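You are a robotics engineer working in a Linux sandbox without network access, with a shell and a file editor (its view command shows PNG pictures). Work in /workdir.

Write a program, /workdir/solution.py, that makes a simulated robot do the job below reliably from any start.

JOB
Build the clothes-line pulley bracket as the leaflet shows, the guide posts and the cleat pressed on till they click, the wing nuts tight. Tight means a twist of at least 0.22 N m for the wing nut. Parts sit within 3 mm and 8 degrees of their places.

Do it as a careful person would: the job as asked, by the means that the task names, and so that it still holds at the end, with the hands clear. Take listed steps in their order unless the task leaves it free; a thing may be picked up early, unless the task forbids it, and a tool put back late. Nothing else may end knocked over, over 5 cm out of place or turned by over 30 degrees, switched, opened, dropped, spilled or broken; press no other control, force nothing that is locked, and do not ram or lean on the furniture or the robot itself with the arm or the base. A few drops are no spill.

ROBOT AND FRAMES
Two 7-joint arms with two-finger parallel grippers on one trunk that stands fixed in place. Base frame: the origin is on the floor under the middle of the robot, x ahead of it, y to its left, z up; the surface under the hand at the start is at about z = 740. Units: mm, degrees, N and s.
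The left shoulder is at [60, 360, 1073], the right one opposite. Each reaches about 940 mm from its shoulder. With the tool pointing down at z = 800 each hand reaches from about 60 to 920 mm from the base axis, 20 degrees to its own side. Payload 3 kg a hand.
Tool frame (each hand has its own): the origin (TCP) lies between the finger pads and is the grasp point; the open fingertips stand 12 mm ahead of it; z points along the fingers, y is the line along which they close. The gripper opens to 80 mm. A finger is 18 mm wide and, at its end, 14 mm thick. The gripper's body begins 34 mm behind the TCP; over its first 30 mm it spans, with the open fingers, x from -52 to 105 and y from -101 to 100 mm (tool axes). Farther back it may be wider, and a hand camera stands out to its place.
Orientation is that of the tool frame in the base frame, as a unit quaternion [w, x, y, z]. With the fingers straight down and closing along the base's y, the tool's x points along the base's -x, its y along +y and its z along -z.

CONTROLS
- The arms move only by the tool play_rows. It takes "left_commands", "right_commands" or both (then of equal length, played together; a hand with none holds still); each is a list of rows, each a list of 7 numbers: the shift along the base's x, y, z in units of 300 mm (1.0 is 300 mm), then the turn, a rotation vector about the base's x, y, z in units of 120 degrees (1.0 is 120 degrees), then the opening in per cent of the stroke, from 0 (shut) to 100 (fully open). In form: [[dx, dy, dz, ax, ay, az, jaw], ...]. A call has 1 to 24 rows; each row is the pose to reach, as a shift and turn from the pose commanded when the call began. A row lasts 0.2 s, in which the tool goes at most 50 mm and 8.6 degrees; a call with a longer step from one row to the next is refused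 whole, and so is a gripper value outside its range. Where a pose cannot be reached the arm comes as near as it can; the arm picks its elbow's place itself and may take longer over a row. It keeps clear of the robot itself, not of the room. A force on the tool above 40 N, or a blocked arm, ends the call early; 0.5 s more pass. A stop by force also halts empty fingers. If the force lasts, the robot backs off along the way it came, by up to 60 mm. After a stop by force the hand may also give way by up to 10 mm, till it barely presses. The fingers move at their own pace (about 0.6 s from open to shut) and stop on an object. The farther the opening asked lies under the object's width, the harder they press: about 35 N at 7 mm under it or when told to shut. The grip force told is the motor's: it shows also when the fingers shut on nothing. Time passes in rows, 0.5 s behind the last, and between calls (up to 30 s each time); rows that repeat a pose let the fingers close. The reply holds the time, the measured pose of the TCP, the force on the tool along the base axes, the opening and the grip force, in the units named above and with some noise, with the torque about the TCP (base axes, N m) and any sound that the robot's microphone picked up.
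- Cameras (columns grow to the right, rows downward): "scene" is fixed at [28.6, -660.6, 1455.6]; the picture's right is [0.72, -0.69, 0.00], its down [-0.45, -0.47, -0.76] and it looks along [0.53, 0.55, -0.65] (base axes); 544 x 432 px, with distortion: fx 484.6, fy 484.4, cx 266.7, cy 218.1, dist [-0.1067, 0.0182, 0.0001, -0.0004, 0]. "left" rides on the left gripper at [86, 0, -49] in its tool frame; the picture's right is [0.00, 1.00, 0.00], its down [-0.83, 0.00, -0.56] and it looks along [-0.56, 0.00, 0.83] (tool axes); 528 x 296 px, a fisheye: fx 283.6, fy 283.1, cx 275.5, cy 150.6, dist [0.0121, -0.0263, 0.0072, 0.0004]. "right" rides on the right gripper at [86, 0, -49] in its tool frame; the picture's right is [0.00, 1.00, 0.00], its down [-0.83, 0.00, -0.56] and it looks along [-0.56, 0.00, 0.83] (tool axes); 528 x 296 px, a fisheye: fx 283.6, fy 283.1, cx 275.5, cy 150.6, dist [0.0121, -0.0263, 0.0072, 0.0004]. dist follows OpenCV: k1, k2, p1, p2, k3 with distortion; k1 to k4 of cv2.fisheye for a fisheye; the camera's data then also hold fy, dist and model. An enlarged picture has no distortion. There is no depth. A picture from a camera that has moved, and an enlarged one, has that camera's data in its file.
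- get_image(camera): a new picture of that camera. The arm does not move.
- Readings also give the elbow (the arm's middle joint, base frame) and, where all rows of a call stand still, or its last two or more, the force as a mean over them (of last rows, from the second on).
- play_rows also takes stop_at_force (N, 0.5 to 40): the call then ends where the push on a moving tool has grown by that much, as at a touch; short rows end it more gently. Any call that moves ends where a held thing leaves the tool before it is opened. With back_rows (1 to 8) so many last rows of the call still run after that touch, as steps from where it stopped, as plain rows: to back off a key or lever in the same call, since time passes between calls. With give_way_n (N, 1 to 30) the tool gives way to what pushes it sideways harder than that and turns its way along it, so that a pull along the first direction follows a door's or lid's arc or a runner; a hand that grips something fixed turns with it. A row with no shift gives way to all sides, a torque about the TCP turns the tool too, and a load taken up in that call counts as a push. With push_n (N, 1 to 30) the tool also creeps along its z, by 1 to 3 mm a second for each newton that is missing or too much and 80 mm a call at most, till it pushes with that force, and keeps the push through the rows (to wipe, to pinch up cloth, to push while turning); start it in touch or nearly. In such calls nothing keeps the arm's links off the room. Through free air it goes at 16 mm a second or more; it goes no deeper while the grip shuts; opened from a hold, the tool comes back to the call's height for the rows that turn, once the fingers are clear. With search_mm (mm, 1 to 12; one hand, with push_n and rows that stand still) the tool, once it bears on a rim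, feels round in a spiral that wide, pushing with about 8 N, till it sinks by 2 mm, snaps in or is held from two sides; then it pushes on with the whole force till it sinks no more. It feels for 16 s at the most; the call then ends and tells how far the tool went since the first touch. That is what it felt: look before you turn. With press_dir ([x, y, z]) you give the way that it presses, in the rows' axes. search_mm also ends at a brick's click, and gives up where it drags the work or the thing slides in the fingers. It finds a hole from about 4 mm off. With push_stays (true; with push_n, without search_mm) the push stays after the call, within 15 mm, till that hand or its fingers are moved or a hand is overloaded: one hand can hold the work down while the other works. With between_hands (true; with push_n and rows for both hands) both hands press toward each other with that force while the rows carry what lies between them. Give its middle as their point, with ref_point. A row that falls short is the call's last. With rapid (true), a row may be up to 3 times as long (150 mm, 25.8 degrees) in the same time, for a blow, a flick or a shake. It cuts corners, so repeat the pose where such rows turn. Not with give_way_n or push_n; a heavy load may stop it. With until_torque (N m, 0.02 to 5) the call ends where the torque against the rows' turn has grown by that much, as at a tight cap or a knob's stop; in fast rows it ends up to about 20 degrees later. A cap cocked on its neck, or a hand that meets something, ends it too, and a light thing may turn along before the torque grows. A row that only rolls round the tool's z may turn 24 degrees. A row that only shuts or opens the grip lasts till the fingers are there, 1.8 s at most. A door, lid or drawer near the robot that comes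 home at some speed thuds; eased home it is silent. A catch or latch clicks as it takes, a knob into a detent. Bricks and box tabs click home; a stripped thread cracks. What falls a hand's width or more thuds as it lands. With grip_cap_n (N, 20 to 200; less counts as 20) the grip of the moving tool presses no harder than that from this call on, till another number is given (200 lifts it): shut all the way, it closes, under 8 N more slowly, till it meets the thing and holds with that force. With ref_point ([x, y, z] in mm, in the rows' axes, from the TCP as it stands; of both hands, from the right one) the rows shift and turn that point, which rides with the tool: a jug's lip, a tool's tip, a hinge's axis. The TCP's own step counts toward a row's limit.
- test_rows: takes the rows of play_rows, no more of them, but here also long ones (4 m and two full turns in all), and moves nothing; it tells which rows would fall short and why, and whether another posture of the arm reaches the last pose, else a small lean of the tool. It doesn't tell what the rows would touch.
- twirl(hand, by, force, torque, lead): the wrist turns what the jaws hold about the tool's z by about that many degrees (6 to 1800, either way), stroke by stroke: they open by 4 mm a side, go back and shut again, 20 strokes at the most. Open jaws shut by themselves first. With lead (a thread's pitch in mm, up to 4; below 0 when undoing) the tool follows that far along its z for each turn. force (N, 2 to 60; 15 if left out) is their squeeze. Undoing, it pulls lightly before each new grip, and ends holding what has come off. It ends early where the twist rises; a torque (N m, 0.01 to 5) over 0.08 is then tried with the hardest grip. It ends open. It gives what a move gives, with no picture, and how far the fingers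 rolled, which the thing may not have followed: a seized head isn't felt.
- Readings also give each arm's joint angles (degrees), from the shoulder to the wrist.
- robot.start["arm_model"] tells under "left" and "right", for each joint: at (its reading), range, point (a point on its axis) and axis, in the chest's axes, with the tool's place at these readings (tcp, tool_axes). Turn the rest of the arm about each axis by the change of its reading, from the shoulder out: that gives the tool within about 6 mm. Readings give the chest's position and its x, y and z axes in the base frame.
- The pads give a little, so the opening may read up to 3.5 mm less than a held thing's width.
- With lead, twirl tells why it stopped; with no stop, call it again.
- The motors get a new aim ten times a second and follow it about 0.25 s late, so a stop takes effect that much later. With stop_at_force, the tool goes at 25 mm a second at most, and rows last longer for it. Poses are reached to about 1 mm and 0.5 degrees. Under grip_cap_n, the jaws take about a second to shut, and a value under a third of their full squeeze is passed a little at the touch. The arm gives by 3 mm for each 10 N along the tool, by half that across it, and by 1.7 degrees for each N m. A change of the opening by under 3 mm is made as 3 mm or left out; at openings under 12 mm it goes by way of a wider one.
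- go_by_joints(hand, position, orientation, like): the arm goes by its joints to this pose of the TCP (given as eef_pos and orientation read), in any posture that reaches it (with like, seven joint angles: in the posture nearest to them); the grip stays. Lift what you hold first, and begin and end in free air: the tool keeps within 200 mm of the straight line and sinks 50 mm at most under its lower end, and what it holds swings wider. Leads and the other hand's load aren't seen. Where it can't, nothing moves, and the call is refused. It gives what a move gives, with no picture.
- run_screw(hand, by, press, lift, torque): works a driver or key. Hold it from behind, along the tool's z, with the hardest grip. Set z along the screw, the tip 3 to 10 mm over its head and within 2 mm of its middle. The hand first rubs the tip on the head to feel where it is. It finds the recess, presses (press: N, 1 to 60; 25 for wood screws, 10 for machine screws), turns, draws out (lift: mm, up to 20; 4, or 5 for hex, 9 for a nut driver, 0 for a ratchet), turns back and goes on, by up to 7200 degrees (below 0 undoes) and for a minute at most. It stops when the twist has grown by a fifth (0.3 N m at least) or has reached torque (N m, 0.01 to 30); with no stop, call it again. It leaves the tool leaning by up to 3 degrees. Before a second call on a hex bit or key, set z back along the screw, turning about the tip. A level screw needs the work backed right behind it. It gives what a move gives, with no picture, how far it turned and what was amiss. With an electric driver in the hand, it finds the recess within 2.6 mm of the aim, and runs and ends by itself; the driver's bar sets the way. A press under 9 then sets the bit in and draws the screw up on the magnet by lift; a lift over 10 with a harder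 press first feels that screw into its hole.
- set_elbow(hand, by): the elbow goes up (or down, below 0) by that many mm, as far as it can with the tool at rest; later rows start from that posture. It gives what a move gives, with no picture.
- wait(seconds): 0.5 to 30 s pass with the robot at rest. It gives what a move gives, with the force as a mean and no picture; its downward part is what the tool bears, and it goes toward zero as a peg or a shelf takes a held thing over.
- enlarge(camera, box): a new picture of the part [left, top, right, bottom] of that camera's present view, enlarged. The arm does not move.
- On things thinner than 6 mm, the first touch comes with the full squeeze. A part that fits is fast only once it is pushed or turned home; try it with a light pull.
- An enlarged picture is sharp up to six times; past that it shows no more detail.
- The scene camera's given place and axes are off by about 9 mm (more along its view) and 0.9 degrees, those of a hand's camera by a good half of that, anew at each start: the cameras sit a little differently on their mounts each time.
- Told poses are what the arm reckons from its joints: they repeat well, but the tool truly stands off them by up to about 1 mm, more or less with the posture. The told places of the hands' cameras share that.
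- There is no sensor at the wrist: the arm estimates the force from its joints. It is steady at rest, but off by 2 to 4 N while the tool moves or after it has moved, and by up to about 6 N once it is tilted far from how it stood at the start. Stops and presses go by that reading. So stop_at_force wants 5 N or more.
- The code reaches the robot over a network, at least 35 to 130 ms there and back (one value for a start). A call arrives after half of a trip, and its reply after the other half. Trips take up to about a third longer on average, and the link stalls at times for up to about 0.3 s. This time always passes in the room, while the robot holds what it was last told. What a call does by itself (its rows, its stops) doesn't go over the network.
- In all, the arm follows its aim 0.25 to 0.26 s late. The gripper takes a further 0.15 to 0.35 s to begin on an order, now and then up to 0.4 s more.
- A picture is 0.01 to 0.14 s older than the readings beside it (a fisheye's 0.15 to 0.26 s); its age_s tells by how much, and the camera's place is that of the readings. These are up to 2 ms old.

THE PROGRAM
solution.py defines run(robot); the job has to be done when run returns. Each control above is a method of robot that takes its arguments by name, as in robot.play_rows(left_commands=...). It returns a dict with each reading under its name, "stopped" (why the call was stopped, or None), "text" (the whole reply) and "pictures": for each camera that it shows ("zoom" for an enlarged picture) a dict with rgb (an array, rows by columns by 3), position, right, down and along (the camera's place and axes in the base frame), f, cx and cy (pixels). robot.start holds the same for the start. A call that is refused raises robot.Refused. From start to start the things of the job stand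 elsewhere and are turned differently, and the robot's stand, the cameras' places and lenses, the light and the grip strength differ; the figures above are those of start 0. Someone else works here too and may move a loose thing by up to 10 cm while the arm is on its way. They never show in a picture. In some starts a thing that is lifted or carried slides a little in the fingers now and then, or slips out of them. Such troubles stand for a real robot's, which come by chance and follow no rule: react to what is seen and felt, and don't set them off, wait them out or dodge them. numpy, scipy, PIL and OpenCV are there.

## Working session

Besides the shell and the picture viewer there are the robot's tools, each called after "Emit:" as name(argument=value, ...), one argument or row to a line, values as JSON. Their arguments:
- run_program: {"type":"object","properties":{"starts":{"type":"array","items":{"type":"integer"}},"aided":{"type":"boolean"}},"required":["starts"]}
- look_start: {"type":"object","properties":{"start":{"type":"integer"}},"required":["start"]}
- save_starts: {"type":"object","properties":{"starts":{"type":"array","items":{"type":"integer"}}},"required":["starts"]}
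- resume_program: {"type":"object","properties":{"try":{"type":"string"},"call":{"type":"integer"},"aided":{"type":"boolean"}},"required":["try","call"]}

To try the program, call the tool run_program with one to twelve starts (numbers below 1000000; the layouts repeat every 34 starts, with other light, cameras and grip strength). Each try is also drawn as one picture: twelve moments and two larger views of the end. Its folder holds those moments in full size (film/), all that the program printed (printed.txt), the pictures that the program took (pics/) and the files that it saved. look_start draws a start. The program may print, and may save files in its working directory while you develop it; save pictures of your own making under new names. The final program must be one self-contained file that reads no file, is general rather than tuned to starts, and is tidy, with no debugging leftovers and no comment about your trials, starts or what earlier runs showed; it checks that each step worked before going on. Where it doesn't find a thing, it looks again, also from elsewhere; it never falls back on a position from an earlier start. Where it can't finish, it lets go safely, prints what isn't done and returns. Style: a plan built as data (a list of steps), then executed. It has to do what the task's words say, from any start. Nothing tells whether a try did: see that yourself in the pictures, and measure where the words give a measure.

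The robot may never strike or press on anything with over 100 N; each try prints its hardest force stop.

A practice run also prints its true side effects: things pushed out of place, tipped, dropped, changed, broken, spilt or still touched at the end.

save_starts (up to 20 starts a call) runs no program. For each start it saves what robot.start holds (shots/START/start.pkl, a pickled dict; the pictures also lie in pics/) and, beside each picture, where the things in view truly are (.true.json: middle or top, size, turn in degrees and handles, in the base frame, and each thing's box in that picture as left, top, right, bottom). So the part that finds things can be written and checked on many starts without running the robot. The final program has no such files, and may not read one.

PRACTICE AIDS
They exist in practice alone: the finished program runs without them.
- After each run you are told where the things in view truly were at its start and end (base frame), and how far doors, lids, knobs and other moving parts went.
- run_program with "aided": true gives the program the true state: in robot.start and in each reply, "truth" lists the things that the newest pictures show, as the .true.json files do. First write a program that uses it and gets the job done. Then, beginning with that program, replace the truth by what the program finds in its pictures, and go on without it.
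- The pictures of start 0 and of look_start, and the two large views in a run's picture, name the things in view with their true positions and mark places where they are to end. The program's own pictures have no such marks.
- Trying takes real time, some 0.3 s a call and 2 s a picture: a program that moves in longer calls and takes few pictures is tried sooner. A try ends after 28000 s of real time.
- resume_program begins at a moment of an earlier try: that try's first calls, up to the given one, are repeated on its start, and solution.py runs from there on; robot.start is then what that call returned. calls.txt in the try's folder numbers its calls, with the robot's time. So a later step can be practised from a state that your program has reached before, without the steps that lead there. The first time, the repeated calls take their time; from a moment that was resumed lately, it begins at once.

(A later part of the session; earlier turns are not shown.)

Emit:
run_program(
  starts=[35,38,40,43,45,48,51,55,58,62,63,66],
)

```text
start 35: the simulator could not run this start; take another

start 38: the program ran to its end; ended at 848 s after 635 calls; force stops 2, the hardest at 41 N; side effects: none; picture: runs/023_start38/film.png
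truly, at the start (base frame, mm): pulley bracket arm middle [595.0, 1.0, 771.0], turned -90.0 degrees; keeper bar middle [685.0, -6.0, 758.0], turned -90.0 degrees; flanged bush middle [845.0, -285.0, 751.0], turned -155.0 degrees; line pulley middle [374.0, 147.0, 748.0], turned -141.0 degrees; flanged bush middle [758.0, -367.0, 751.0], turned 142.0 degrees; line pulley middle [756.0, 134.0, 748.0], turned 133.0 degrees; flanged bush middle [413.0, -88.0, 751.0], turned -145.0 degrees; line pulley middle [756.0, 350.0, 748.0], turned -21.0 degrees; flanged bush middle [787.0, -153.0, 751.0], turned 41.0 degrees; line pulley middle [634.0, 261.0, 748.0], turned 29.0 degrees; wing nut middle [664.0, -346.0, 748.0], turned 18.0 degrees; wing nut middle [510.0, -413.0, 748.0], turned 156.0 degrees; wing nut middle [762.0, -35.0, 748.0], turned -151.0 degrees; wing nut middle [586.0, -297.0, 748.0], turned 30.0 degrees; guide post middle [442.0, 234.0, 747.0], turned -109.0 degrees; guide post middle [844.0, 251.0, 747.0], turned 56.0 degrees
truly, at the end (base frame, mm): pulley bracket arm middle [597.0, 2.0, 771.0], turned -91.0 degrees; keeper bar middle [685.0, -6.0, 758.0], turned -90.0 degrees; flanged bush middle [596.0, -119.0, 771.0], turned -140.0 degrees; line pulley middle [598.0, -38.0, 771.0], turned -140.0 degrees; flanged bush middle [598.0, 41.0, 771.0], turned -173.0 degrees; line pulley middle [598.0, 40.0, 771.0], turned 88.0 degrees; flanged bush middle [599.0, 121.0, 771.0], turned -151.0 degrees; line pulley middle [597.0, -119.0, 771.0], turned -81.0 degrees; flanged bush middle [597.0, -39.0, 771.0], turned 77.0 degrees; line pulley middle [599.0, 121.0, 771.0], turned 58.0 degrees; wing nut middle [664.0, -346.0, 748.0], turned 18.0 degrees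; wing nut middle [510.0, -413.0, 748.0], turned 156.0 degrees; wing nut middle [487.0, -14.0, 748.0], turned -121.0 degrees; wing nut middle [586.0, -297.0, 748.0], turned 30.0 degrees; guide post middle [597.0, 1.0, 771.0], turned -14.0 degrees; guide post middle [596.0, -79.0, 771.0], turned -140.0 degrees
post at -80 mm: the post has not clicked home
post at 0 mm: the robot refused a move: it found no way there; nothing moved
post at 0 mm: the post is not where it was
post at 80 mm: the post has not clicked home
bar at 0 mm: no hand can take the bar
bar at 0 mm: no hand can take the bar
bar at 0 mm: no hand can take the bar
bar at 0 mm: no hand can take the bar
bar at 0 mm: no hand can take the bar
bar at 0 mm: no hand can take the bar
Not done: bar at 0 mm, nut at -120 mm, nut at -40 mm, nut at 40 mm, nut at 120 mm, cleat at 176 mm
635 848.2

start 40: the program ran to its end; ended at 479 s after 352 calls; force stops 0; side effects: none; picture: runs/023_start40/film.png
truly, at the start (base frame, mm): pulley bracket arm middle [448.0, 35.0, 771.0], turned -64.0 degrees; keeper bar middle [626.0, 44.0, 758.0], turned -89.0 degrees; flanged bush middle [657.0, -262.0, 751.0], turned 82.0 degrees; line pulley middle [726.0, 401.0, 748.0], turned -18.0 degrees; flanged bush middle [698.0, 56.0, 751.0], turned -127.0 degrees; line pulley middle [529.0, 300.0, 748.0], turned -139.0 degrees; flanged bush middle [695.0, -65.0, 751.0], turned 67.0 degrees; line pulley middle [634.0, 459.0, 748.0], turned 25.0 degrees; flanged bush middle [891.0, -147.0, 751.0], turned -85.0 degrees; line pulley middle [463.0, 469.0, 748.0], turned -155.0 degrees; wing nut middle [722.0, 148.0, 748.0], turned -94.0 degrees; wing nut middle [768.0, -279.0, 748.0], turned -3.0 degrees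; wing nut middle [874.0, -249.0, 748.0], turned 5.0 degrees; wing nut middle [598.0, -261.0, 748.0], turned 39.0 degrees; guide post middle [607.0, 239.0, 747.0], turned 4.0 degrees; guide post middle [526.0, 430.0, 747.0], turned -159.0 degrees
truly, at the end (base frame, mm): pulley bracket arm middle [449.0, 34.0, 771.0], turned -64.0 degrees; keeper bar middle [626.0, 44.0, 758.0], turned -89.0 degrees; flanged bush middle [467.0, -3.0, 771.0], turned 143.0 degrees; line pulley middle [726.0, 401.0, 748.0], turned -18.0 degrees; flanged bush middle [397.0, 141.0, 771.0], turned -81.0 degrees; line pulley middle [529.0, 300.0, 748.0], turned -139.0 degrees; flanged bush middle [432.0, 69.0, 771.0], turned 96.0 degrees; line pulley middle [634.0, 459.0, 748.0], turned 25.0 degrees; flanged bush middle [891.0, -147.0, 751.0], turned -85.0 degrees; line pulley middle [463.0, 469.0, 748.0], turned -155.0 degrees; wing nut middle [722.0, 148.0, 748.0], turned -94.0 degrees; wing nut middle [768.0, -279.0, 748.0], turned -3.0 degrees; wing nut middle [874.0, -249.0, 748.0], turned 5.0 degrees; wing nut middle [598.0, -261.0, 748.0], turned 39.0 degrees; guide post middle [414.0, 105.0, 771.0], turned -31.0 degrees; guide post middle [484.0, -39.0, 771.0], turned -104.0 degrees
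bush at 120 mm: no hand can take the bush
bush at 120 mm: no hand can take the bush
bush at 120 mm: no hand can take the bush
bush at 120 mm: no hand can take the bush
bush at 120 mm: no hand can take the bush
bush at 120 mm: no hand can take the bush
Not done: bush at 120 mm, pulley at -120 mm, pulley at -40 mm, pulley at 40 mm, pulley at 120 mm, bar at 0 mm, nut at -120 mm, nut at -40 mm, nut at 40 mm, nut at 120 mm, cleat at 176 mm
352 478.6

start 43: the program ran to its end; ended at 819 s after 585 calls; force stops 1, the hardest at 40 N; side effects: none; picture: runs/023_start43/film.png
truly, at the start (base frame, mm): pulley bracket arm middle [441.0, 135.0, 771.0], turned 121.0 degrees; keeper bar middle [670.0, 23.0, 758.0], turned -77.0 degrees; flanged bush middle [756.0, -210.0, 751.0], turned 16.0 degrees; line pulley middle [889.0, 340.0, 748.0], turned -131.0 degrees; flanged bush middle [533.0, -92.0, 751.0], turned 101.0 degrees; line pulley middle [731.0, 262.0, 748.0], turned 155.0 degrees; flanged bush middle [762.0, -95.0, 751.0], turned -103.0 degrees; line pulley middle [452.0, 411.0, 748.0], turned -27.0 degrees; flanged bush middle [644.0, -223.0, 751.0], turned 130.0 degrees; line pulley middle [644.0, 322.0, 748.0], turned 103.0 degrees; wing nut middle [758.0, 182.0, 748.0], turned 60.0 degrees; wing nut middle [464.0, -259.0, 748.0], turned 78.0 degrees; wing nut middle [755.0, -6.0, 748.0], turned -33.0 degrees; wing nut middle [711.0, -306.0, 748.0], turned 74.0 degrees; guide post middle [634.0, 262.0, 747.0], turned -52.0 degrees; guide post middle [708.0, 501.0, 747.0], turned -74.0 degrees
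truly, at the end (base frame, mm): pulley bracket arm middle [442.0, 136.0, 771.0], turned 121.0 degrees; keeper bar middle [442.0, 137.0, 786.0], turned 122.0 degrees; flanged bush middle [462.0, 102.0, 771.0], turned 76.0 degrees; line pulley middle [379.0, 239.0, 771.0], turned 19.0 degrees; flanged bush middle [421.0, 171.0, 771.0], turned -171.0 degrees; line pulley middle [420.0, 171.0, 771.0], turned 140.0 degrees; flanged bush middle [379.0, 239.0, 771.0], turned -35.0 degrees; line pulley middle [462.0, 102.0, 771.0], turned -57.0 degrees; flanged bush middle [505.0, 35.0, 771.0], turned -173.0 degrees; line pulley middle [505.0, 35.0, 771.0], turned 73.0 degrees; wing nut middle [758.0, 182.0, 748.0], turned 60.0 degrees; wing nut middle [464.0, -259.0, 748.0], turned 78.0 degrees; wing nut middle [755.0, -6.0, 748.0], turned -33.0 degrees; wing nut middle [711.0, -306.0, 748.0], turned 74.0 degrees; guide post middle [442.0, 137.0, 771.0], turned -106.0 degrees; guide post middle [400.0, 205.0, 771.0], turned -106.0 degrees
bush at -120 mm: the hand was held back on its way up
bar at 0 mm: the fingers met something over the bar
bar at 0 mm: the bracket is not where it was
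bar at 0 mm: the bracket is not where it was
bar at 0 mm: the bracket is not where it was
bar at 0 mm: the bracket is not where it was
bar at 0 mm: the bracket is not where it was
Not done: bar at 0 mm, nut at -120 mm, nut at -40 mm, nut at 40 mm, nut at 120 mm, cleat at 176 mm
585 818.7

start 45: the program ran to its end; ended at 659 s after 517 calls; force stops 0; side effects: none; picture: runs/023_start45/film.png
truly, at the start (base frame, mm): pulley bracket arm middle [645.0, 1.0, 771.0], turned -90.0 degrees; keeper bar middle [748.0, -10.0, 758.0], turned -91.0 degrees; flanged bush middle [742.0, -222.0, 751.0], turned -4.0 degrees; line pulley middle [593.0, 336.0, 748.0], turned 122.0 degrees; flanged bush middle [878.0, -275.0, 751.0], turned -100.0 degrees; line pulley middle [846.0, 270.0, 748.0], turned -128.0 degrees; flanged bush middle [520.0, -371.0, 751.0], turned 41.0 degrees; line pulley middle [941.0, 419.0, 748.0], turned 147.0 degrees; flanged bush middle [729.0, -303.0, 751.0], turned -42.0 degrees; line pulley middle [827.0, 28.0, 748.0], turned 67.0 degrees; wing nut middle [802.0, -341.0, 748.0], turned -38.0 degrees; wing nut middle [502.0, -82.0, 748.0], turned 154.0 degrees; wing nut middle [655.0, -236.0, 748.0], turned 161.0 degrees; wing nut middle [749.0, -362.0, 748.0], turned -71.0 degrees; guide post middle [836.0, 206.0, 747.0], turned -86.0 degrees; guide post middle [546.0, 87.0, 747.0], turned -100.0 degrees
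truly, at the end (base frame, mm): pulley bracket arm middle [646.0, 0.0, 771.0], turned -90.0 degrees; keeper bar middle [748.0, -10.0, 758.0], turned -91.0 degrees; flanged bush middle [645.0, 119.0, 771.0], turned 25.0 degrees; line pulley middle [645.0, 40.0, 771.0], turned 62.0 degrees; flanged bush middle [646.0, -41.0, 771.0], turned -67.0 degrees; line pulley middle [646.0, -41.0, 771.0], turned 172.0 degrees; flanged bush middle [646.0, -120.0, 771.0], turned 85.0 degrees; line pulley middle [646.0, -121.0, 771.0], turned -107.0 degrees; flanged bush middle [645.0, 40.0, 771.0], turned 6.0 degrees; line pulley middle [644.0, 120.0, 771.0], turned 38.0 degrees; wing nut middle [802.0, -341.0, 748.0], turned -38.0 degrees; wing nut middle [502.0, -82.0, 748.0], turned 154.0 degrees; wing nut middle [655.0, -236.0, 748.0], turned 161.0 degrees; wing nut middle [749.0, -362.0, 748.0], turned -71.0 degrees; guide post middle [646.0, -81.0, 771.0], turned -121.0 degrees; guide post middle [646.0, -1.0, 771.0], turned -120.0 degrees
bar at 0 mm: no hand can take the bar
bar at 0 mm: no hand can take the bar
bar at 0 mm: no hand can take the bar
bar at 0 mm: no hand can take the bar
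bar at 0 mm: no hand can take the bar
bar at 0 mm: no hand can take the bar
Not done: bar at 0 mm, nut at -120 mm, nut at -40 mm, nut at 40 mm, nut at 120 mm, cleat at 176 mm
517 659.3

start 48: the program ran to its end; ended at 672 s after 495 calls; force stops 0; side effects: none; picture: runs/023_start48/film.png
truly, at the start (base frame, mm): pulley bracket arm middle [448.0, 294.0, 771.0], turned -84.0 degrees; keeper bar middle [700.0, 100.0, 758.0], turned -90.0 degrees; flanged bush middle [696.0, -89.0, 751.0], turned -28.0 degrees; line pulley middle [774.0, 160.0, 748.0], turned 100.0 degrees; flanged bush middle [751.0, -87.0, 751.0], turned -112.0 degrees; line pulley middle [729.0, 514.0, 748.0], turned -86.0 degrees; flanged bush middle [480.0, -215.0, 751.0], turned 12.0 degrees; line pulley middle [577.0, 153.0, 748.0], turned 127.0 degrees; flanged bush middle [606.0, 7.0, 751.0], turned -122.0 degrees; line pulley middle [672.0, 320.0, 748.0], turned -5.0 degrees; wing nut middle [813.0, 23.0, 748.0], turned -110.0 degrees; wing nut middle [641.0, -66.0, 748.0], turned 172.0 degrees; wing nut middle [713.0, -186.0, 748.0], turned -116.0 degrees; wing nut middle [787.0, 84.0, 748.0], turned 16.0 degrees; guide post middle [856.0, 360.0, 747.0], turned -122.0 degrees; guide post middle [727.0, 400.0, 747.0], turned -52.0 degrees
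truly, at the end (base frame, mm): pulley bracket arm middle [446.0, 291.0, 771.0], turned -84.0 degrees; keeper bar middle [446.0, 289.0, 786.0], turned -85.0 degrees; flanged bush middle [443.0, 329.0, 771.0], turned 1.0 degrees; line pulley middle [451.0, 250.0, 771.0], turned 54.0 degrees; flanged bush middle [451.0, 250.0, 771.0], turned -66.0 degrees; line pulley middle [458.0, 170.0, 771.0], turned -161.0 degrees; flanged bush middle [458.0, 170.0, 771.0], turned 43.0 degrees; line pulley middle [443.0, 329.0, 771.0], turned 97.0 degrees; flanged bush middle [435.0, 409.0, 771.0], turned -122.0 degrees; line pulley middle [435.0, 408.0, 771.0], turned -66.0 degrees; wing nut middle [813.0, 23.0, 748.0], turned -110.0 degrees; wing nut middle [641.0, -66.0, 748.0], turned 172.0 degrees; wing nut middle [713.0, -186.0, 748.0], turned -116.0 degrees; wing nut middle [787.0, 84.0, 748.0], turned 16.0 degrees; guide post middle [454.0, 210.0, 771.0], turned -61.0 degrees; guide post middle [446.0, 290.0, 771.0], turned -60.0 degrees
bar at 0 mm: the bracket is not where it was
bar at 0 mm: the bracket is not where it was
bar at 0 mm: the bracket is not where it was
bar at 0 mm: the bracket is not where it was
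bar at 0 mm: the bracket is not where it was
bar at 0 mm: the bracket is not where it was
Not done: bar at 0 mm, nut at -120 mm, nut at -40 mm, nut at 40 mm, nut at 120 mm, cleat at 176 mm
495 671.8

start 51: the program ran to its end; ended at 781 s after 554 calls; force stops 0; side effects: none; picture: runs/023_start51/film.png
truly, at the start (base frame, mm): pulley bracket arm middle [489.0, -57.0, 771.0], turned 93.0 degrees; keeper bar middle [603.0, 24.0, 758.0], turned -93.0 degrees; flanged bush middle [687.0, -320.0, 751.0], turned -79.0 degrees; line pulley middle [715.0, 180.0, 748.0], turned 156.0 degrees; flanged bush middle [610.0, -352.0, 751.0], turned 150.0 degrees; line pulley middle [660.0, 319.0, 748.0], turned 36.0 degrees; flanged bush middle [361.0, -327.0, 751.0], turned 88.0 degrees; line pulley middle [509.0, 233.0, 748.0], turned -160.0 degrees; flanged bush middle [702.0, -227.0, 751.0], turned -11.0 degrees; line pulley middle [767.0, 301.0, 748.0], turned -92.0 degrees; wing nut middle [729.0, -147.0, 748.0], turned -79.0 degrees; wing nut middle [680.0, -53.0, 748.0], turned 17.0 degrees; wing nut middle [666.0, -110.0, 748.0], turned 124.0 degrees; wing nut middle [589.0, -217.0, 748.0], turned -47.0 degrees; guide post middle [867.0, 258.0, 747.0], turned -45.0 degrees; guide post middle [698.0, 81.0, 747.0], turned -139.0 degrees
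truly, at the end (base frame, mm): pulley bracket arm middle [490.0, -57.0, 771.0], turned 93.0 degrees; keeper bar middle [490.0, -57.0, 794.0], turned -87.0 degrees; flanged bush middle [484.0, 64.0, 771.0], turned -31.0 degrees; line pulley middle [492.0, -96.0, 771.0], turned 111.0 degrees; flanged bush middle [487.0, -16.0, 771.0], turned -167.0 degrees; line pulley middle [488.0, -16.0, 771.0], turned -23.0 degrees; line pulley middle [496.0, -176.0, 771.0], turned 155.0 degrees; flanged bush middle [492.0, -96.0, 771.0], turned 17.0 degrees; line pulley middle [484.0, 64.0, 771.0], turned -152.0 degrees; wing nut middle [729.0, -147.0, 748.0], turned -79.0 degrees; wing nut middle [680.0, -53.0, 748.0], turned 17.0 degrees; wing nut middle [666.0, -110.0, 748.0], turned 124.0 degrees; wing nut middle [589.0, -217.0, 748.0], turned -47.0 degrees; guide post middle [485.0, 24.0, 771.0], turned -44.0 degrees; guide post middle [494.0, -136.0, 771.0], turned -160.0 degrees; guide post middle [490.0, -56.0, 771.0], turned -135.0 degrees
post at -80 mm: the hand did not get through
post at -80 mm: the post is not where it was
bar at 0 mm: the bracket is not where it was
bar at 0 mm: the bracket is not where it was
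bar at 0 mm: the bracket is not where it was
bar at 0 mm: the bracket is not where it was
bar at 0 mm: the bracket is not where it was
bar at 0 mm: the bracket is not where it was
Not done: bar at 0 mm, nut at -120 mm, nut at -40 mm, nut at 40 mm, nut at 120 mm, cleat at 176 mm
554 781.4

start 55: the program ran to its end; ended at 2008 s after 1362 calls; force stops 1, the hardest at 40 N; side effects: none; picture: runs/023_start55/film.png
truly, at the start (base frame, mm): pulley bracket arm middle [577.0, -72.0, 771.0], turned -86.0 degrees; keeper bar middle [682.0, -20.0, 758.0], turned -91.0 degrees; flanged bush middle [666.0, -375.0, 751.0], turned 56.0 degrees; line pulley middle [748.0, 223.0, 748.0], turned 46.0 degrees; flanged bush middle [759.0, -241.0, 751.0], turned -83.0 degrees; line pulley middle [761.0, -36.0, 748.0], turned 177.0 degrees; flanged bush middle [689.0, -224.0, 751.0], turned 132.0 degrees; line pulley middle [762.0, 346.0, 748.0], turned 1.0 degrees; flanged bush middle [445.0, -428.0, 751.0], turned 15.0 degrees; line pulley middle [871.0, 331.0, 748.0], turned 98.0 degrees; wing nut middle [771.0, -149.0, 748.0], turned -159.0 degrees; wing nut middle [575.0, -345.0, 748.0], turned -32.0 degrees; wing nut middle [732.0, -423.0, 748.0], turned -2.0 degrees; wing nut middle [826.0, -320.0, 748.0], turned -140.0 degrees; guide post middle [507.0, 159.0, 747.0], turned -176.0 degrees; guide post middle [695.0, 308.0, 747.0], turned 130.0 degrees
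truly, at the end (base frame, mm): pulley bracket arm middle [578.0, -55.0, 771.0], turned -92.0 degrees; keeper bar middle [578.0, -55.0, 786.0], turned -93.0 degrees; flanged bush middle [573.0, -176.0, 771.0], turned 108.0 degrees; line pulley middle [579.0, -15.0, 771.0], turned 51.0 degrees; flanged bush middle [577.0, -95.0, 771.0], turned -61.0 degrees; line pulley middle [583.0, 64.0, 771.0], turned -141.0 degrees; flanged bush middle [583.0, 64.0, 771.0], turned -175.0 degrees; line pulley middle [577.0, -95.0, 771.0], turned -65.0 degrees; line pulley middle [574.0, -175.0, 771.0], turned 33.0 degrees; wing nut middle [583.0, 64.0, 800.0], turned 52.0 degrees; wing nut middle [580.0, -16.0, 800.0], turned 46.0 degrees; wing nut middle [763.0, -357.0, 747.0], turned 2.0 degrees; wing nut middle [577.0, -96.0, 800.0], turned 64.0 degrees; guide post middle [582.0, 24.0, 771.0], turned -110.0 degrees; guide post middle [575.0, -136.0, 771.0], turned -137.0 degrees; guide post middle [578.0, -56.0, 771.0], turned -63.0 degrees
post at 0 mm: the hand did not get through
bar at 0 mm: no hand can take the bar
bar at 0 mm: the bracket is not where it was
bar at 0 mm: the fingers missed the bar
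nut at -120 mm: the bracket is not where it was
nut at 120 mm: the fingers did not get the nut
nut at 120 mm: no hand can take the nut
nut at 120 mm: no hand can take the nut
nut at 120 mm: no hand can take the nut
nut at 120 mm: no hand can take the nut
nut at 120 mm: no hand can take the nut
Not done: nut at 120 mm, cleat at 176 mm
1362 2008.1

start 58: the program ran to its end; ended at 827 s after 568 calls; force stops 0; side effects: none; picture: runs/023_start58/film.png
truly, at the start (base frame, mm): pulley bracket arm middle [506.0, 150.0, 771.0], turned 75.0 degrees; keeper bar middle [650.0, 91.0, 758.0], turned -91.0 degrees; flanged bush middle [726.0, 54.0, 751.0], turned 51.0 degrees; line pulley middle [424.0, 452.0, 748.0], turned -173.0 degrees; flanged bush middle [618.0, -135.0, 751.0], turned -139.0 degrees; line pulley middle [682.0, 286.0, 748.0], turned 5.0 degrees; flanged bush middle [569.0, -232.0, 751.0], turned 151.0 degrees; line pulley middle [717.0, 448.0, 748.0], turned -59.0 degrees; flanged bush middle [702.0, -145.0, 751.0], turned -144.0 degrees; line pulley middle [577.0, 480.0, 748.0], turned -134.0 degrees; wing nut middle [653.0, -219.0, 748.0], turned -166.0 degrees; wing nut middle [800.0, -224.0, 748.0], turned 69.0 degrees; wing nut middle [624.0, -91.0, 748.0], turned -172.0 degrees; wing nut middle [819.0, -291.0, 748.0], turned -14.0 degrees; guide post middle [694.0, 220.0, 747.0], turned 57.0 degrees; guide post middle [516.0, 389.0, 747.0], turned 60.0 degrees
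truly, at the end (base frame, mm): pulley bracket arm middle [510.0, 150.0, 771.0], turned 76.0 degrees; keeper bar middle [510.0, 151.0, 786.0], turned -104.0 degrees; flanged bush middle [501.0, 112.0, 771.0], turned 7.0 degrees; line pulley middle [501.0, 112.0, 771.0], turned 94.0 degrees; flanged bush middle [481.0, 34.0, 771.0], turned -136.0 degrees; line pulley middle [481.0, 34.0, 771.0], turned -70.0 degrees; flanged bush middle [541.0, 267.0, 771.0], turned -164.0 degrees; line pulley middle [541.0, 267.0, 771.0], turned -124.0 degrees; flanged bush middle [520.0, 189.0, 771.0], turned -115.0 degrees; line pulley middle [520.0, 189.0, 771.0], turned 141.0 degrees; wing nut middle [653.0, -219.0, 748.0], turned -166.0 degrees; wing nut middle [800.0, -224.0, 748.0], turned 69.0 degrees; wing nut middle [624.0, -91.0, 748.0], turned -172.0 degrees; wing nut middle [819.0, -291.0, 748.0], turned -14.0 degrees; guide post middle [490.0, 73.0, 771.0], turned -103.0 degrees; guide post middle [510.0, 151.0, 771.0], turned -102.0 degrees
pulley at 120 mm: the hand did not get through
bar at 0 mm: the bracket is not where it was
bar at 0 mm: the bracket is not where it was
bar at 0 mm: the bracket is not where it was
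bar at 0 mm: the bracket is not where it was
bar at 0 mm: the bracket is not where it was
bar at 0 mm: the bracket is not where it was
Not done: bar at 0 mm, nut at -120 mm, nut at -40 mm, nut at 40 mm, nut at 120 mm, cleat at 176 mm
568 827.0

start 62: the program ran to its end; ended at 687 s after 497 calls; force stops 0; side effects: none; picture: runs/023_start62/film.png
truly, at the start (base frame, mm): pulley bracket arm middle [590.0, 182.0, 771.0], turned -88.0 degrees; keeper bar middle [700.0, 150.0, 758.0], turned -90.0 degrees; flanged bush middle [790.0, 80.0, 751.0], turned 117.0 degrees; line pulley middle [908.0, 517.0, 748.0], turned 157.0 degrees; flanged bush middle [485.0, 14.0, 751.0], turned 4.0 degrees; line pulley middle [794.0, 534.0, 748.0], turned 33.0 degrees; flanged bush middle [793.0, -21.0, 751.0], turned -38.0 degrees; line pulley middle [461.0, 437.0, 748.0], turned 85.0 degrees; flanged bush middle [648.0, -97.0, 751.0], turned 59.0 degrees; line pulley middle [714.0, 589.0, 748.0], turned 84.0 degrees; wing nut middle [916.0, -199.0, 748.0], turned -118.0 degrees; wing nut middle [843.0, -77.0, 748.0], turned 131.0 degrees; wing nut middle [593.0, -70.0, 748.0], turned 9.0 degrees; wing nut middle [724.0, -138.0, 748.0], turned -4.0 degrees; guide post middle [768.0, 282.0, 747.0], turned 72.0 degrees; guide post middle [608.0, 578.0, 747.0], turned -159.0 degrees
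truly, at the end (base frame, mm): pulley bracket arm middle [589.0, 182.0, 771.0], turned -88.0 degrees; keeper bar middle [700.0, 150.0, 758.0], turned -90.0 degrees; flanged bush middle [583.0, 301.0, 771.0], turned 87.0 degrees; line pulley middle [908.0, 517.0, 748.0], turned 157.0 degrees; flanged bush middle [591.0, 141.0, 771.0], turned 5.0 degrees; line pulley middle [587.0, 222.0, 771.0], turned -42.0 degrees; flanged bush middle [587.0, 221.0, 771.0], turned -24.0 degrees; line pulley middle [584.0, 302.0, 771.0], turned 25.0 degrees; flanged bush middle [594.0, 61.0, 771.0], turned 75.0 degrees; line pulley middle [591.0, 141.0, 771.0], turned 9.0 degrees; wing nut middle [916.0, -199.0, 748.0], turned -118.0 degrees; wing nut middle [843.0, -77.0, 748.0], turned 131.0 degrees; wing nut middle [593.0, -70.0, 748.0], turned 9.0 degrees; wing nut middle [724.0, -138.0, 748.0], turned -4.0 degrees; guide post middle [585.0, 261.0, 771.0], turned -180.0 degrees; guide post middle [592.0, 101.0, 771.0], turned -120.0 degrees
post at 80 mm: the post is not where it was
pulley at 120 mm: no hand can take the pulley
pulley at 120 mm: no hand can take the pulley
pulley at 120 mm: no hand can take the pulley
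pulley at 120 mm: no hand can take the pulley
pulley at 120 mm: no hand can take the pulley
pulley at 120 mm: no hand can take the pulley
Not done: pulley at 120 mm, bar at 0 mm, nut at -120 mm, nut at -40 mm, nut at 40 mm, nut at 120 mm, cleat at 176 mm
497 687.3

start 63: the program ran to its end; ended at 742 s after 539 calls; force stops 0; side effects: none; picture: runs/023_start63/film.png
truly, at the start (base frame, mm): pulley bracket arm middle [481.0, 24.0, 771.0], turned -106.0 degrees; keeper bar middle [627.0, -12.0, 758.0], turned -88.0 degrees; flanged bush middle [607.0, -264.0, 751.0], turned -125.0 degrees; line pulley middle [759.0, 410.0, 748.0], turned 97.0 degrees; flanged bush middle [658.0, -293.0, 751.0], turned 100.0 degrees; line pulley middle [486.0, 393.0, 748.0], turned 65.0 degrees; flanged bush middle [722.0, -223.0, 751.0], turned 164.0 degrees; line pulley middle [570.0, 337.0, 748.0], turned -154.0 degrees; flanged bush middle [702.0, -122.0, 751.0], turned 82.0 degrees; line pulley middle [699.0, 149.0, 748.0], turned -121.0 degrees; wing nut middle [507.0, -335.0, 748.0], turned 22.0 degrees; wing nut middle [722.0, -363.0, 748.0], turned -115.0 degrees; wing nut middle [859.0, -367.0, 748.0], turned -170.0 degrees; wing nut middle [434.0, -259.0, 748.0], turned 71.0 degrees; guide post middle [648.0, 242.0, 747.0], turned 83.0 degrees; guide post middle [690.0, -37.0, 747.0], turned 109.0 degrees
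truly, at the end (base frame, mm): pulley bracket arm middle [484.0, 24.0, 771.0], turned -107.0 degrees; keeper bar middle [422.0, 41.0, 744.0], turned -107.0 degrees; flanged bush middle [495.0, 61.0, 771.0], turned -97.0 degrees; line pulley middle [449.0, -92.0, 771.0], turned 22.0 degrees; flanged bush middle [448.0, -92.0, 771.0], turned 113.0 degrees; line pulley middle [472.0, -16.0, 771.0], turned -11.0 degrees; flanged bush middle [472.0, -16.0, 771.0], turned -167.0 degrees; line pulley middle [495.0, 61.0, 771.0], turned 130.0 degrees; flanged bush middle [518.0, 137.0, 771.0], turned 113.0 degrees; line pulley middle [519.0, 137.0, 771.0], turned -180.0 degrees; wing nut middle [507.0, -335.0, 748.0], turned 22.0 degrees; wing nut middle [722.0, -363.0, 748.0], turned -115.0 degrees; wing nut middle [859.0, -367.0, 748.0], turned -170.0 degrees; wing nut middle [434.0, -259.0, 748.0], turned 71.0 degrees; guide post middle [507.0, 99.0, 771.0], turned -135.0 degrees; guide post middle [483.0, 23.0, 771.0], turned -45.0 degrees
bar at 0 mm: the bar has slid in the fingers
bar at 0 mm: the bar has slid in the fingers
bar at 0 mm: the bar is not on its seat
bar at 0 mm: no hand can take the bar
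bar at 0 mm: no hand can take the bar
bar at 0 mm: no hand can take the bar
Not done: bar at 0 mm, nut at -120 mm, nut at -40 mm, nut at 40 mm, nut at 120 mm, cleat at 176 mm
539 742.0

start 66: the program ran to its end; ended at 490 s after 367 calls; force stops 0; side effects: none; picture: runs/023_start66/film.png
truly, at the start (base frame, mm): pulley bracket arm middle [516.0, -73.0, 771.0], turned -103.0 degrees; keeper bar middle [650.0, -50.0, 758.0], turned -90.0 degrees; flanged bush middle [709.0, -160.0, 751.0], turned -3.0 degrees; line pulley middle [867.0, 222.0, 748.0], turned -10.0 degrees; flanged bush middle [882.0, -325.0, 751.0], turned 98.0 degrees; line pulley middle [416.0, 245.0, 748.0], turned -129.0 degrees; flanged bush middle [600.0, -368.0, 751.0], turned 60.0 degrees; line pulley middle [826.0, 337.0, 748.0], turned 140.0 degrees; flanged bush middle [729.0, -114.0, 751.0], turned 166.0 degrees; line pulley middle [649.0, 384.0, 748.0], turned -97.0 degrees; wing nut middle [659.0, -334.0, 748.0], turned -123.0 degrees; wing nut middle [644.0, -417.0, 748.0], turned 162.0 degrees; wing nut middle [686.0, -264.0, 748.0], turned -97.0 degrees; wing nut middle [491.0, -318.0, 748.0], turned 147.0 degrees; guide post middle [511.0, 238.0, 747.0], turned -128.0 degrees; guide post middle [506.0, 296.0, 747.0], turned -126.0 degrees
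truly, at the end (base frame, mm): pulley bracket arm middle [516.0, -73.0, 771.0], turned -103.0 degrees; keeper bar middle [650.0, -50.0, 758.0], turned -90.0 degrees; flanged bush middle [525.0, -35.0, 771.0], turned 13.0 degrees; line pulley middle [867.0, 222.0, 748.0], turned -10.0 degrees; flanged bush middle [882.0, -325.0, 751.0], turned 98.0 degrees; line pulley middle [416.0, 245.0, 748.0], turned -129.0 degrees; flanged bush middle [508.0, -113.0, 771.0], turned 90.0 degrees; line pulley middle [826.0, 337.0, 748.0], turned 140.0 degrees; flanged bush middle [543.0, 43.0, 771.0], turned -148.0 degrees; line pulley middle [649.0, 384.0, 748.0], turned -97.0 degrees; wing nut middle [659.0, -334.0, 748.0], turned -123.0 degrees; wing nut middle [644.0, -417.0, 748.0], turned 162.0 degrees; wing nut middle [686.0, -264.0, 748.0], turned -97.0 degrees; wing nut middle [491.0, -318.0, 748.0], turned 147.0 degrees; guide post middle [516.0, -74.0, 771.0], turned -59.0 degrees; guide post middle [498.0, -152.0, 771.0], turned -135.0 degrees
bush at 120 mm: no hand can take the bush
bush at 120 mm: no hand can take the bush
bush at 120 mm: no hand can take the bush
bush at 120 mm: no hand can take the bush
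bush at 120 mm: no hand can take the bush
bush at 120 mm: no hand can take the bush
Not done: bush at 120 mm, pulley at -120 mm, pulley at -40 mm, pulley at 40 mm, pulley at 120 mm, bar at 0 mm, nut at -120 mm, nut at -40 mm, nut at 40 mm, nut at 120 mm, cleat at 176 mm
367 490.0
```

```bash
cd /workdir; wc -l src/* dev/*.py; cat dev/mk.sh; ls runs | tail -15
```

```text
   161 src/10_geometry.py
   155 src/20_shapes.py
    35 src/25_plan.py
   205 src/30_vision.py
   239 src/35_finding.py
   161 src/40_arm.py
   263 src/50_world.py
   322 src/60_shop.py
   257 src/70_fitting.py
    27 src/80_run.py
    59 dev/ba.py
    29 dev/ba2.py
    36 dev/ba3.py
    40 dev/base0.py
    23 dev/c1.py
    22 dev/c2.py
     8 dev/c3.py
     9 dev/e1.py
     4 dev/ed.py
    26 dev/exp1.py
    38 dev/exp2.py
    16 dev/exp3.py
    18 dev/exp4.py
    13 dev/exp5.py
    20 dev/exp6.py
    26 dev/f1.py
    25 dev/f2.py
    12 dev/f3.py
    21 dev/k1.py
    17 dev/k2.py
    30 dev/kin0.py
    11 dev/lg.py
    25 dev/lib.py
    96 dev/lib0.py
    26 dev/log.py
    22 dev/m1.py
     7 dev/m2.py
    56 dev/meas.py
    14 dev/mont.py
    18 dev/o1.py
    44 dev/pf.py
    19 dev/r11.py
     8 dev/show.py
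    35 dev/st.py
    20 dev/t1.py
    25 dev/t2.py
    22 dev/t3.py
     5 dev/t4.py
    49 dev/trace.py
    17 dev/truth.py
  2836 total
#!/bin/bash
# builds solution.py from src and an optional experiment file
cd /workdir; cat src/*.py $@ > solution.py; python3 -m py_compile solution.py
020_start0
021_start0
022_start0
023_start35
023_start38
023_start40
023_start43
023_start45
023_start48
023_start51
023_start55
023_start58
023_start62
023_start63
023_start66
```

```bash
cd /workdir; cat src/10_geometry* src/20_shapes* src/25_plan*
```

```text
import math
from dataclasses import dataclass
from functools import cached_property, lru_cache
from typing import Callable

import cv2
import numpy as np
from scipy.optimize import least_squares
from scipy.spatial import ConvexHull
from scipy.spatial.transform import Rotation

TABLE = 740.0
EX, EY, EZ = np.eye(3)


class Trouble(Exception):
    """One attempt at a step went wrong."""


# ---------------------------------------------------------------- poses (4 x 4, mm and degrees)

def shift(x=0.0, y=0.0, z=0.0):
    pose = np.eye(4)
    pose[:3, 3] = x, y, z
    return pose


def turn(x=0.0, y=0.0, z=0.0):
    """A turn by a rotation vector."""
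    pose = np.eye(4)
    pose[:3, :3] = cv2.Rodrigues(np.radians([x, y, z]))[0]
    return pose


def inverse(pose):
    back = np.eye(4)
    back[:3, :3] = pose[:3, :3].T
    back[:3, 3] = -pose[:3, :3].T @ pose[:3, 3]
    return back


def carry(pose, points):
    return np.asarray(points, float) @ pose[:3, :3].T + pose[:3, 3]


def place_of(pose):
    return pose[:3, 3].copy()


def moved_to(pose, place):
    return shift(*(place - place_of(pose))) @ pose


def raised(pose, by):
    return shift(z=by) @ pose


def apart(one, other):
    """The level distance between two poses."""
    return length(one[:2, 3] - other[:2, 3])


def lean_of(pose):
    """The angle between the pose's z and the vertical."""
    return math.degrees(math.acos(np.clip(pose[2, 2], -1, 1)))


def turn_between(old, new):
    return Rotation.from_matrix(new[:3, :3] @ old[:3, :3].T).as_rotvec(degrees=True)


def nudged(pose, change):
    """The pose shifted by change[:3] and turned about its own origin by change[3:6]."""
    return moved_to(turn(*change[3:6]) @ pose, place_of(pose) + change[:3])


def length(vector):
    return float(np.linalg.norm(vector))


def bearing(vector):
    return math.degrees(math.atan2(vector[1], vector[0]))


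def toward(angle):
    return np.array([math.cos(math.radians(angle)), math.sin(math.radians(angle)), 0.0])


def wrapped(angle, period=360.0):
    return (angle + period / 2) % period - period / 2


def tool_pose(place, heading, tilt=0.0):
    """Fingers down, the camera's side facing `heading`; a positive tilt raises the camera."""
    return shift(*place) @ turn(z=heading) @ turn(y=-tilt) @ np.diag([1.0, -1.0, -1.0, 1.0])


# ---------------------------------------------------------------- arm kinematics

class Kinematics:
    def __init__(self, model, chest):
        self.zero = np.array(model["at"], float)
        self.low, self.high = np.array(model["range"], float).T
        self.points = carry(chest, model["point"])
        axes = np.array(model["axis"], float) @ chest[:3, :3].T
        self.axes = axes / np.linalg.norm(axes, axis=1, keepdims=True)
        tool = shift(*model["tcp"])
        tool[:3, :3] = Rotation.from_matrix(np.array(model["tool_axes"]).T).as_matrix()
        self.tool = chest @ tool
        self.shoulder = self.points[0]

    def forward(self, joints):
        """The tool's pose, and each joint's place and axis."""
        turns = Rotation.from_rotvec(self.axes * (joints - self.zero)[:, None], degrees=True).as_matrix()
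        steps = np.tile(np.eye(4), (7, 1, 1))
        steps[:, :3, :3] = turns
        steps[:, :3, 3] = self.points - np.einsum("ijk,ik->ij", turns, self.points)
        for index in range(1, 7):
            steps[index] = steps[index - 1] @ steps[index]
        points = np.einsum("ijk,ik->ij", steps[:, :3, :3], self.points) + steps[:, :3, 3]
        return steps[6] @ self.tool, points, np.einsum("ijk,ik->ij", steps[:, :3, :3], self.axes)

    def solve(self, pose, seed, relax=True):
        """Joint angles for the pose, starting from seed; None when it is out of reach."""
        joints = np.array(seed, float)
        middle, half = (self.high + self.low) / 2, (self.high - self.low) / 2
        for count in range(30):
            tool, points, axes = self.forward(joints)
            error = np.r_[(pose[:3, 3] - tool[:3, 3]) / 200, np.radians(turn_between(tool, pose))]
            relaxing = relax and count < 14
            if length(error) < 1e-3 and not relaxing:
                return joints
            jacobian = np.vstack([np.cross(axes, tool[:3, 3] - points).T / 200, axes.T])
            back = jacobian.T @ np.linalg.inv(jacobian @ jacobian.T + 1e-3 * np.eye(6))
            change = back @ error
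            if relaxing:
                used = (joints - middle) / half
                pull = -0.8 * used ** 5
                pull[[2, 4]] -= used[[2, 4]] * (0.5, 0.1)
                change += pull - back @ (jacobian @ pull)
            change *= min(1.0, 0.5 / max(np.abs(change).max(), 1e-9))
            joints = np.clip(joints + np.degrees(change), self.low + 7, self.high - 7)
        return None

    def strain(self, joints):
        """Small for an easy posture: far from the limits, elbow up and not stretched."""
        margin = np.minimum(joints - self.low, self.high - joints)
        stretch = max(0.0, 60 - joints[3]) + max(0.0, 20 - abs(joints[5]))
        return float(np.maximum(0, 30 - margin).sum() + stretch + 0.5 * abs(joints[2]) + 0.1 * abs(joints[4]))

    def posture(self, pose):
        """The easiest joint angles for the pose, or None."""
        wrist = place_of(pose) - 207 * pose[:3, 2]
        if length(wrist - self.shoulder) > 800:
            return None
        sense = np.sign(self.axes[0, 2])
        swing = bearing(wrist - self.shoulder)
        roll = sense * (swing + 180 - bearing(pose[:3, 0]))
        rolls = [r for r in (wrapped(roll) - 360, wrapped(roll)) if self.low[6] - 60 < r < self.high[6] + 60]
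        found = [self.solve(pose, [sense * swing, 35, 0, 105, 0, 50, r]) for r in rolls]
        return min((joints for joints in found if joints is not None), key=self.strain, default=None)


# ---------------------------------------------------------------- shapes

def box(xs, ys, zs):
    return np.array([(x, y, z) for x in xs for y in ys for z in zs], float)


def ring(radius, z, x=0.0, sides=32):
    angles = np.arange(sides) * 2 * math.pi / sides
    return np.c_[x + radius * np.cos(angles), radius * np.sin(angles), np.full(sides, float(z))]


def arc(radius):
    return [radius * toward(angle)[:2] for angle in np.linspace(0, 90, 5)]


def lathe(*profile, x=0.0, sides=32):
    return np.vstack([ring(radius, z, x, sides) for radius, z in profile])


def slab(outline, thickness):
    return np.array([(x, side * thickness / 2, z) for x, z in outline for side in (-1, 1)], float)


class Shape:
    """Convex pieces and the mouths of their holes, as points along every edge."""

    def __init__(self, pieces, mouths=(), spacing=1.0):
        self.pieces = pieces
        self.corners = np.vstack(pieces)
        self.faces = []
        rows = []
        for index, corners in enumerate(pieces):
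            hull = ConvexHull(corners)
            self.faces.append(np.unique(hull.equations.round(5), axis=0))
            for face, neighbours in enumerate(hull.neighbors):
                for other in neighbours[neighbours > face]:
                    sides = hull.equations[[face, other], :3]
                    if sides[0] @ sides[1] < 0.9999:
                        ends = corners[np.intersect1d(hull.simplices[face], hull.simplices[other])]
                        rows += self._along(*ends, sides, index, sides[0] @ sides[1] < 0.5, spacing)
        for loop, up in mouths:
            for start, end in zip(loop, np.roll(loop, 1, axis=0)):
                rows += self._along(start, end, [up * EZ, up * EZ], -1, True, spacing)
        points, tangents, sides, owners, sharp, weights = (np.array(column) for column in zip(*rows))
        keep = np.ones(len(points), bool)
        for index, faces in enumerate(self.faces):
            buried = (points @ faces[:, :3].T + faces[:, 3]).max(1) < 0.05
            keep &= ~buried | (owners == index) | (owners < 0)
        self.points, self.tangents, self.sides = points[keep], tangents[keep], sides[keep]
        self.sharp, self.weights = sharp[keep], weights[keep]

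    @staticmethod
    def _along(start, end, sides, owner, sharp, spacing):
        span = length(end - start)
        count = max(1, round(span / spacing))
        return [(start + (end - start) * (k + 0.5) / count, (end - start) / span, sides, owner, sharp,
                 span / count / spacing) for k in range(count)]

    def hides(self, points, eye):
        hidden = np.zeros(len(points), bool)
        for faces in self.faces:
            depth = points @ faces[:, :3].T + faces[:, 3] + 0.1
            rate = (eye - points) @ faces[:, :3].T
            crossing = -depth / np.where(np.abs(rate) < 1e-9, 1e-9, rate)
            enters = np.where(rate < 0, crossing, 0).max(1)
            hidden |= np.maximum(enters, 0) < np.where(rate >= 0, crossing, 1).min(1)
        return hidden

    def edges(self, eye):
        """Points, tangents and weights of the edges seen from `eye`; creases count less than outlines."""
        facing = np.einsum("ijk,ik->ij", self.sides, eye - self.points) > 0
        outline = facing[:, 0] != facing[:, 1]
        seen = np.flatnonzero(outline | (facing[:, 0] & self.sharp))
        seen = seen[~self.hides(self.points[seen], eye)]
        return self.points[seen], self.tangents[seen], self.weights[seen] * np.where(outline[seen], 1.0, 0.4)


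# The bracket's frame: origin on the table under the middle peg, x toward the free end.
DECK, PEG_TOP, STUD_TOP, TONGUE_TOP = 19.5, 30.5, 60.8, 29.0
PEGS, STUDS, TONGUE = (-80.0, 0.0, 80.0), (-120.0, -40.0, 40.0, 120.0), 176.0
WING = [(7, 1.9), (10.4, 1.9), (19.7, 13.3), (19.7, 17), (18.3, 20.2), (16.5, 21), (12.8, 21), (7, 11.6)]
TONGUE_SIDE = [(3.5, DECK), (3.5, TONGUE_TOP - 2), (2.4, TONGUE_TOP)]
HORN = [(12, 16), (27.6, 22.2), (27.6, 25.5)]


def mirrored(outline):
    return [(-x, z) for x, z in outline]


SHAPES = {
    "post": Shape([lathe((7, 0), (7, 20.6), (6.6, 21))]),
    "bush": Shape([lathe((11, 0), (11, 2.2), (10.5, 2.7)), lathe((7, 2.7), (7, 20.6), (5.9, 22))],
                  [(ring(4.35, 22), 1)]),
    "pulley": Shape([lathe((25.9, 0), (25.9, 2.7), (20, 8.5)), lathe((20, 8.5), (25.9, 14.3), (25.9, 16.9))],
                    [(ring(radius, z), up) for radius in (8.5, 22.1) for z, up in ((17, 1), (-0.1, -1))], 1.5),
    "bar": Shape([box((-140, 140), (-12.5, 12.5), (0, 8))], [(ring(4.65, 8, x, 16), 1) for x in STUDS], 1.5),
    "nut": Shape([lathe((8.4, 0), (8.4, 10.3), (7.6, 11.1)), slab(WING, 3.7), slab(mirrored(WING), 3.7)],
                 [(ring(4.1, 11.1), 1), (ring(5.1, 0), -1)]),
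    "cleat": Shape([box((-12.5, 12.5), (-7.5, 7.5), (0, 16)), slab(HORN + mirrored(HORN), 12.8)]),
    "bracket": Shape([
        np.vstack([box((-195, 195), (-16 - out, 16 + out), (1.6 - up, DECK - 1.7 + up)) for out, up in arc(1.6)]),
        box((195, 198), (-17, 17), (0.5, DECK - 0.5)),
        box((-200, -195), (-50, 50), (0, 62)),
        slab([(-195, DECK), (-172, DECK), (-195, 47)], 4),
        shift(TONGUE)[:3, 3] + slab(TONGUE_SIDE + mirrored(TONGUE_SIDE), 16),
        *[lathe((3.5, DECK), (3.5, PEG_TOP - 1), (2.45, PEG_TOP), x=x, sides=16) for x in PEGS],
        *[lathe((3.95, DECK), (3.95, STUD_TOP - 1.45), (3, STUD_TOP), x=x, sides=16) for x in STUDS],
    ], spacing=1.5),
    "rest": Shape([box((x - 6, x + 6), (-24, 24), (0, 14)) for x in (-80, 80)], spacing=5),
    "leaflet": Shape([slab([(0, 0), (0, 2), (160, 300), (163, 299), (4, 0)], 417)], spacing=6),
}


@dataclass(frozen=True)
class Kind:
    """A sort of loose part; its frame is the one that it has when fitted, z up from its foot."""
    colour: str
    rests: tuple            # turns from upright in which it can lie still
    widths: tuple           # between the pads along its x, y and z; None where it cannot be gripped
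    round: bool
    waists: tuple           # where along z the pads take it: upright, and lying
    steady: float           # it rights itself when let go at this lean


UP, SIDE, OVER = (0, 0, 0), (90, 0, 0), (180, 0, 0)
KINDS = {
    "post": Kind("grey", (UP, SIDE), (14, 14, 21), True, (14, 19), 16),
    "bush": Kind("brass", (UP, (101, 0, 0), OVER), (14, 14, 23), True, (14.5, 20), 30),
    "pulley": Kind("green", (UP, SIDE), (52, 52, 17), True, (9, 14), 35),
    "bar": Kind("grey", (UP,), (None, 25, None), False, (6, 6), 0),
    "nut": Kind("grey", (UP, SIDE, (120, 0, 0), OVER), (39.5, None, 15.5), False, (16, 19.5), 22),
    "cleat": Kind("red", (UP, SIDE, OVER), (55, None, 25.5), False, (25, 25), 15),
}


def on_table(name, pose):
    """The pose let down till the shape touches the table."""
    return raised(pose, TABLE - carry(pose, SHAPES[name].corners)[:, 2].min())


def middle_of(name, pose):
    return carry(pose, (SHAPES[name].corners.min(0) + SHAPES[name].corners.max(0)) / 2)


def resting_poses(name, place, step):
    """Every way in which the part can lie with its middle over the place."""
    kind, poses = KINDS[name], []
    for rest in kind.rests:
        span = 360 if rest not in (UP, OVER) else step if kind.round else 180
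        for yaw in range(0, span, step):
            pose = turn(z=yaw) @ turn(*rest)
            poses.append(on_table(name, shift(*(place - middle_of(name, pose))) @ pose))
    return poses


# ---------------------------------------------------------------- the plan

@dataclass(frozen=True)
class Step:
    name: str
    x: float            # along the bracket
    z: float            # height of the part's foot when it is home
    top: float          # height of what it has to pass over
    entry: float        # height at which it meets what holds it
    bite: float         # it is surely on when it has sunk this much further
    finish: str
    yaw: float = 0.0

    @property
    def seat(self):
        return shift(self.x, 0, self.z) @ turn(z=self.yaw)


PLAN = [
    *[Step("post", x, DECK, PEG_TOP, PEG_TOP, 4, "press") for x in PEGS],
    *[Step("bush", x, DECK, STUD_TOP, STUD_TOP, 5, "lay") for x in STUDS],
    *[Step("pulley", x, DECK + 2.7, STUD_TOP, DECK + 22, 5, "lay") for x in STUDS],
    Step("bar", 0, DECK + 22, STUD_TOP, STUD_TOP, 5, "lay"),
    *[Step("nut", x, DECK + 30, STUD_TOP, STUD_TOP, 0.5, "tighten") for x in STUDS],
    Step("cleat", TONGUE, DECK, TONGUE_TOP, TONGUE_TOP, 4, "press", 90),
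]


@lru_cache(maxsize=2)
def assembly(steps):
    """The bracket with these steps done; nuts are left out, as their wings may stand any way."""
    fitted = [carry(step.seat, piece) for step in steps if step.name != "nut" for piece in SHAPES[step.name].pieces]
    return Shape(SHAPES["bracket"].pieces + fitted, spacing=1.5)
```

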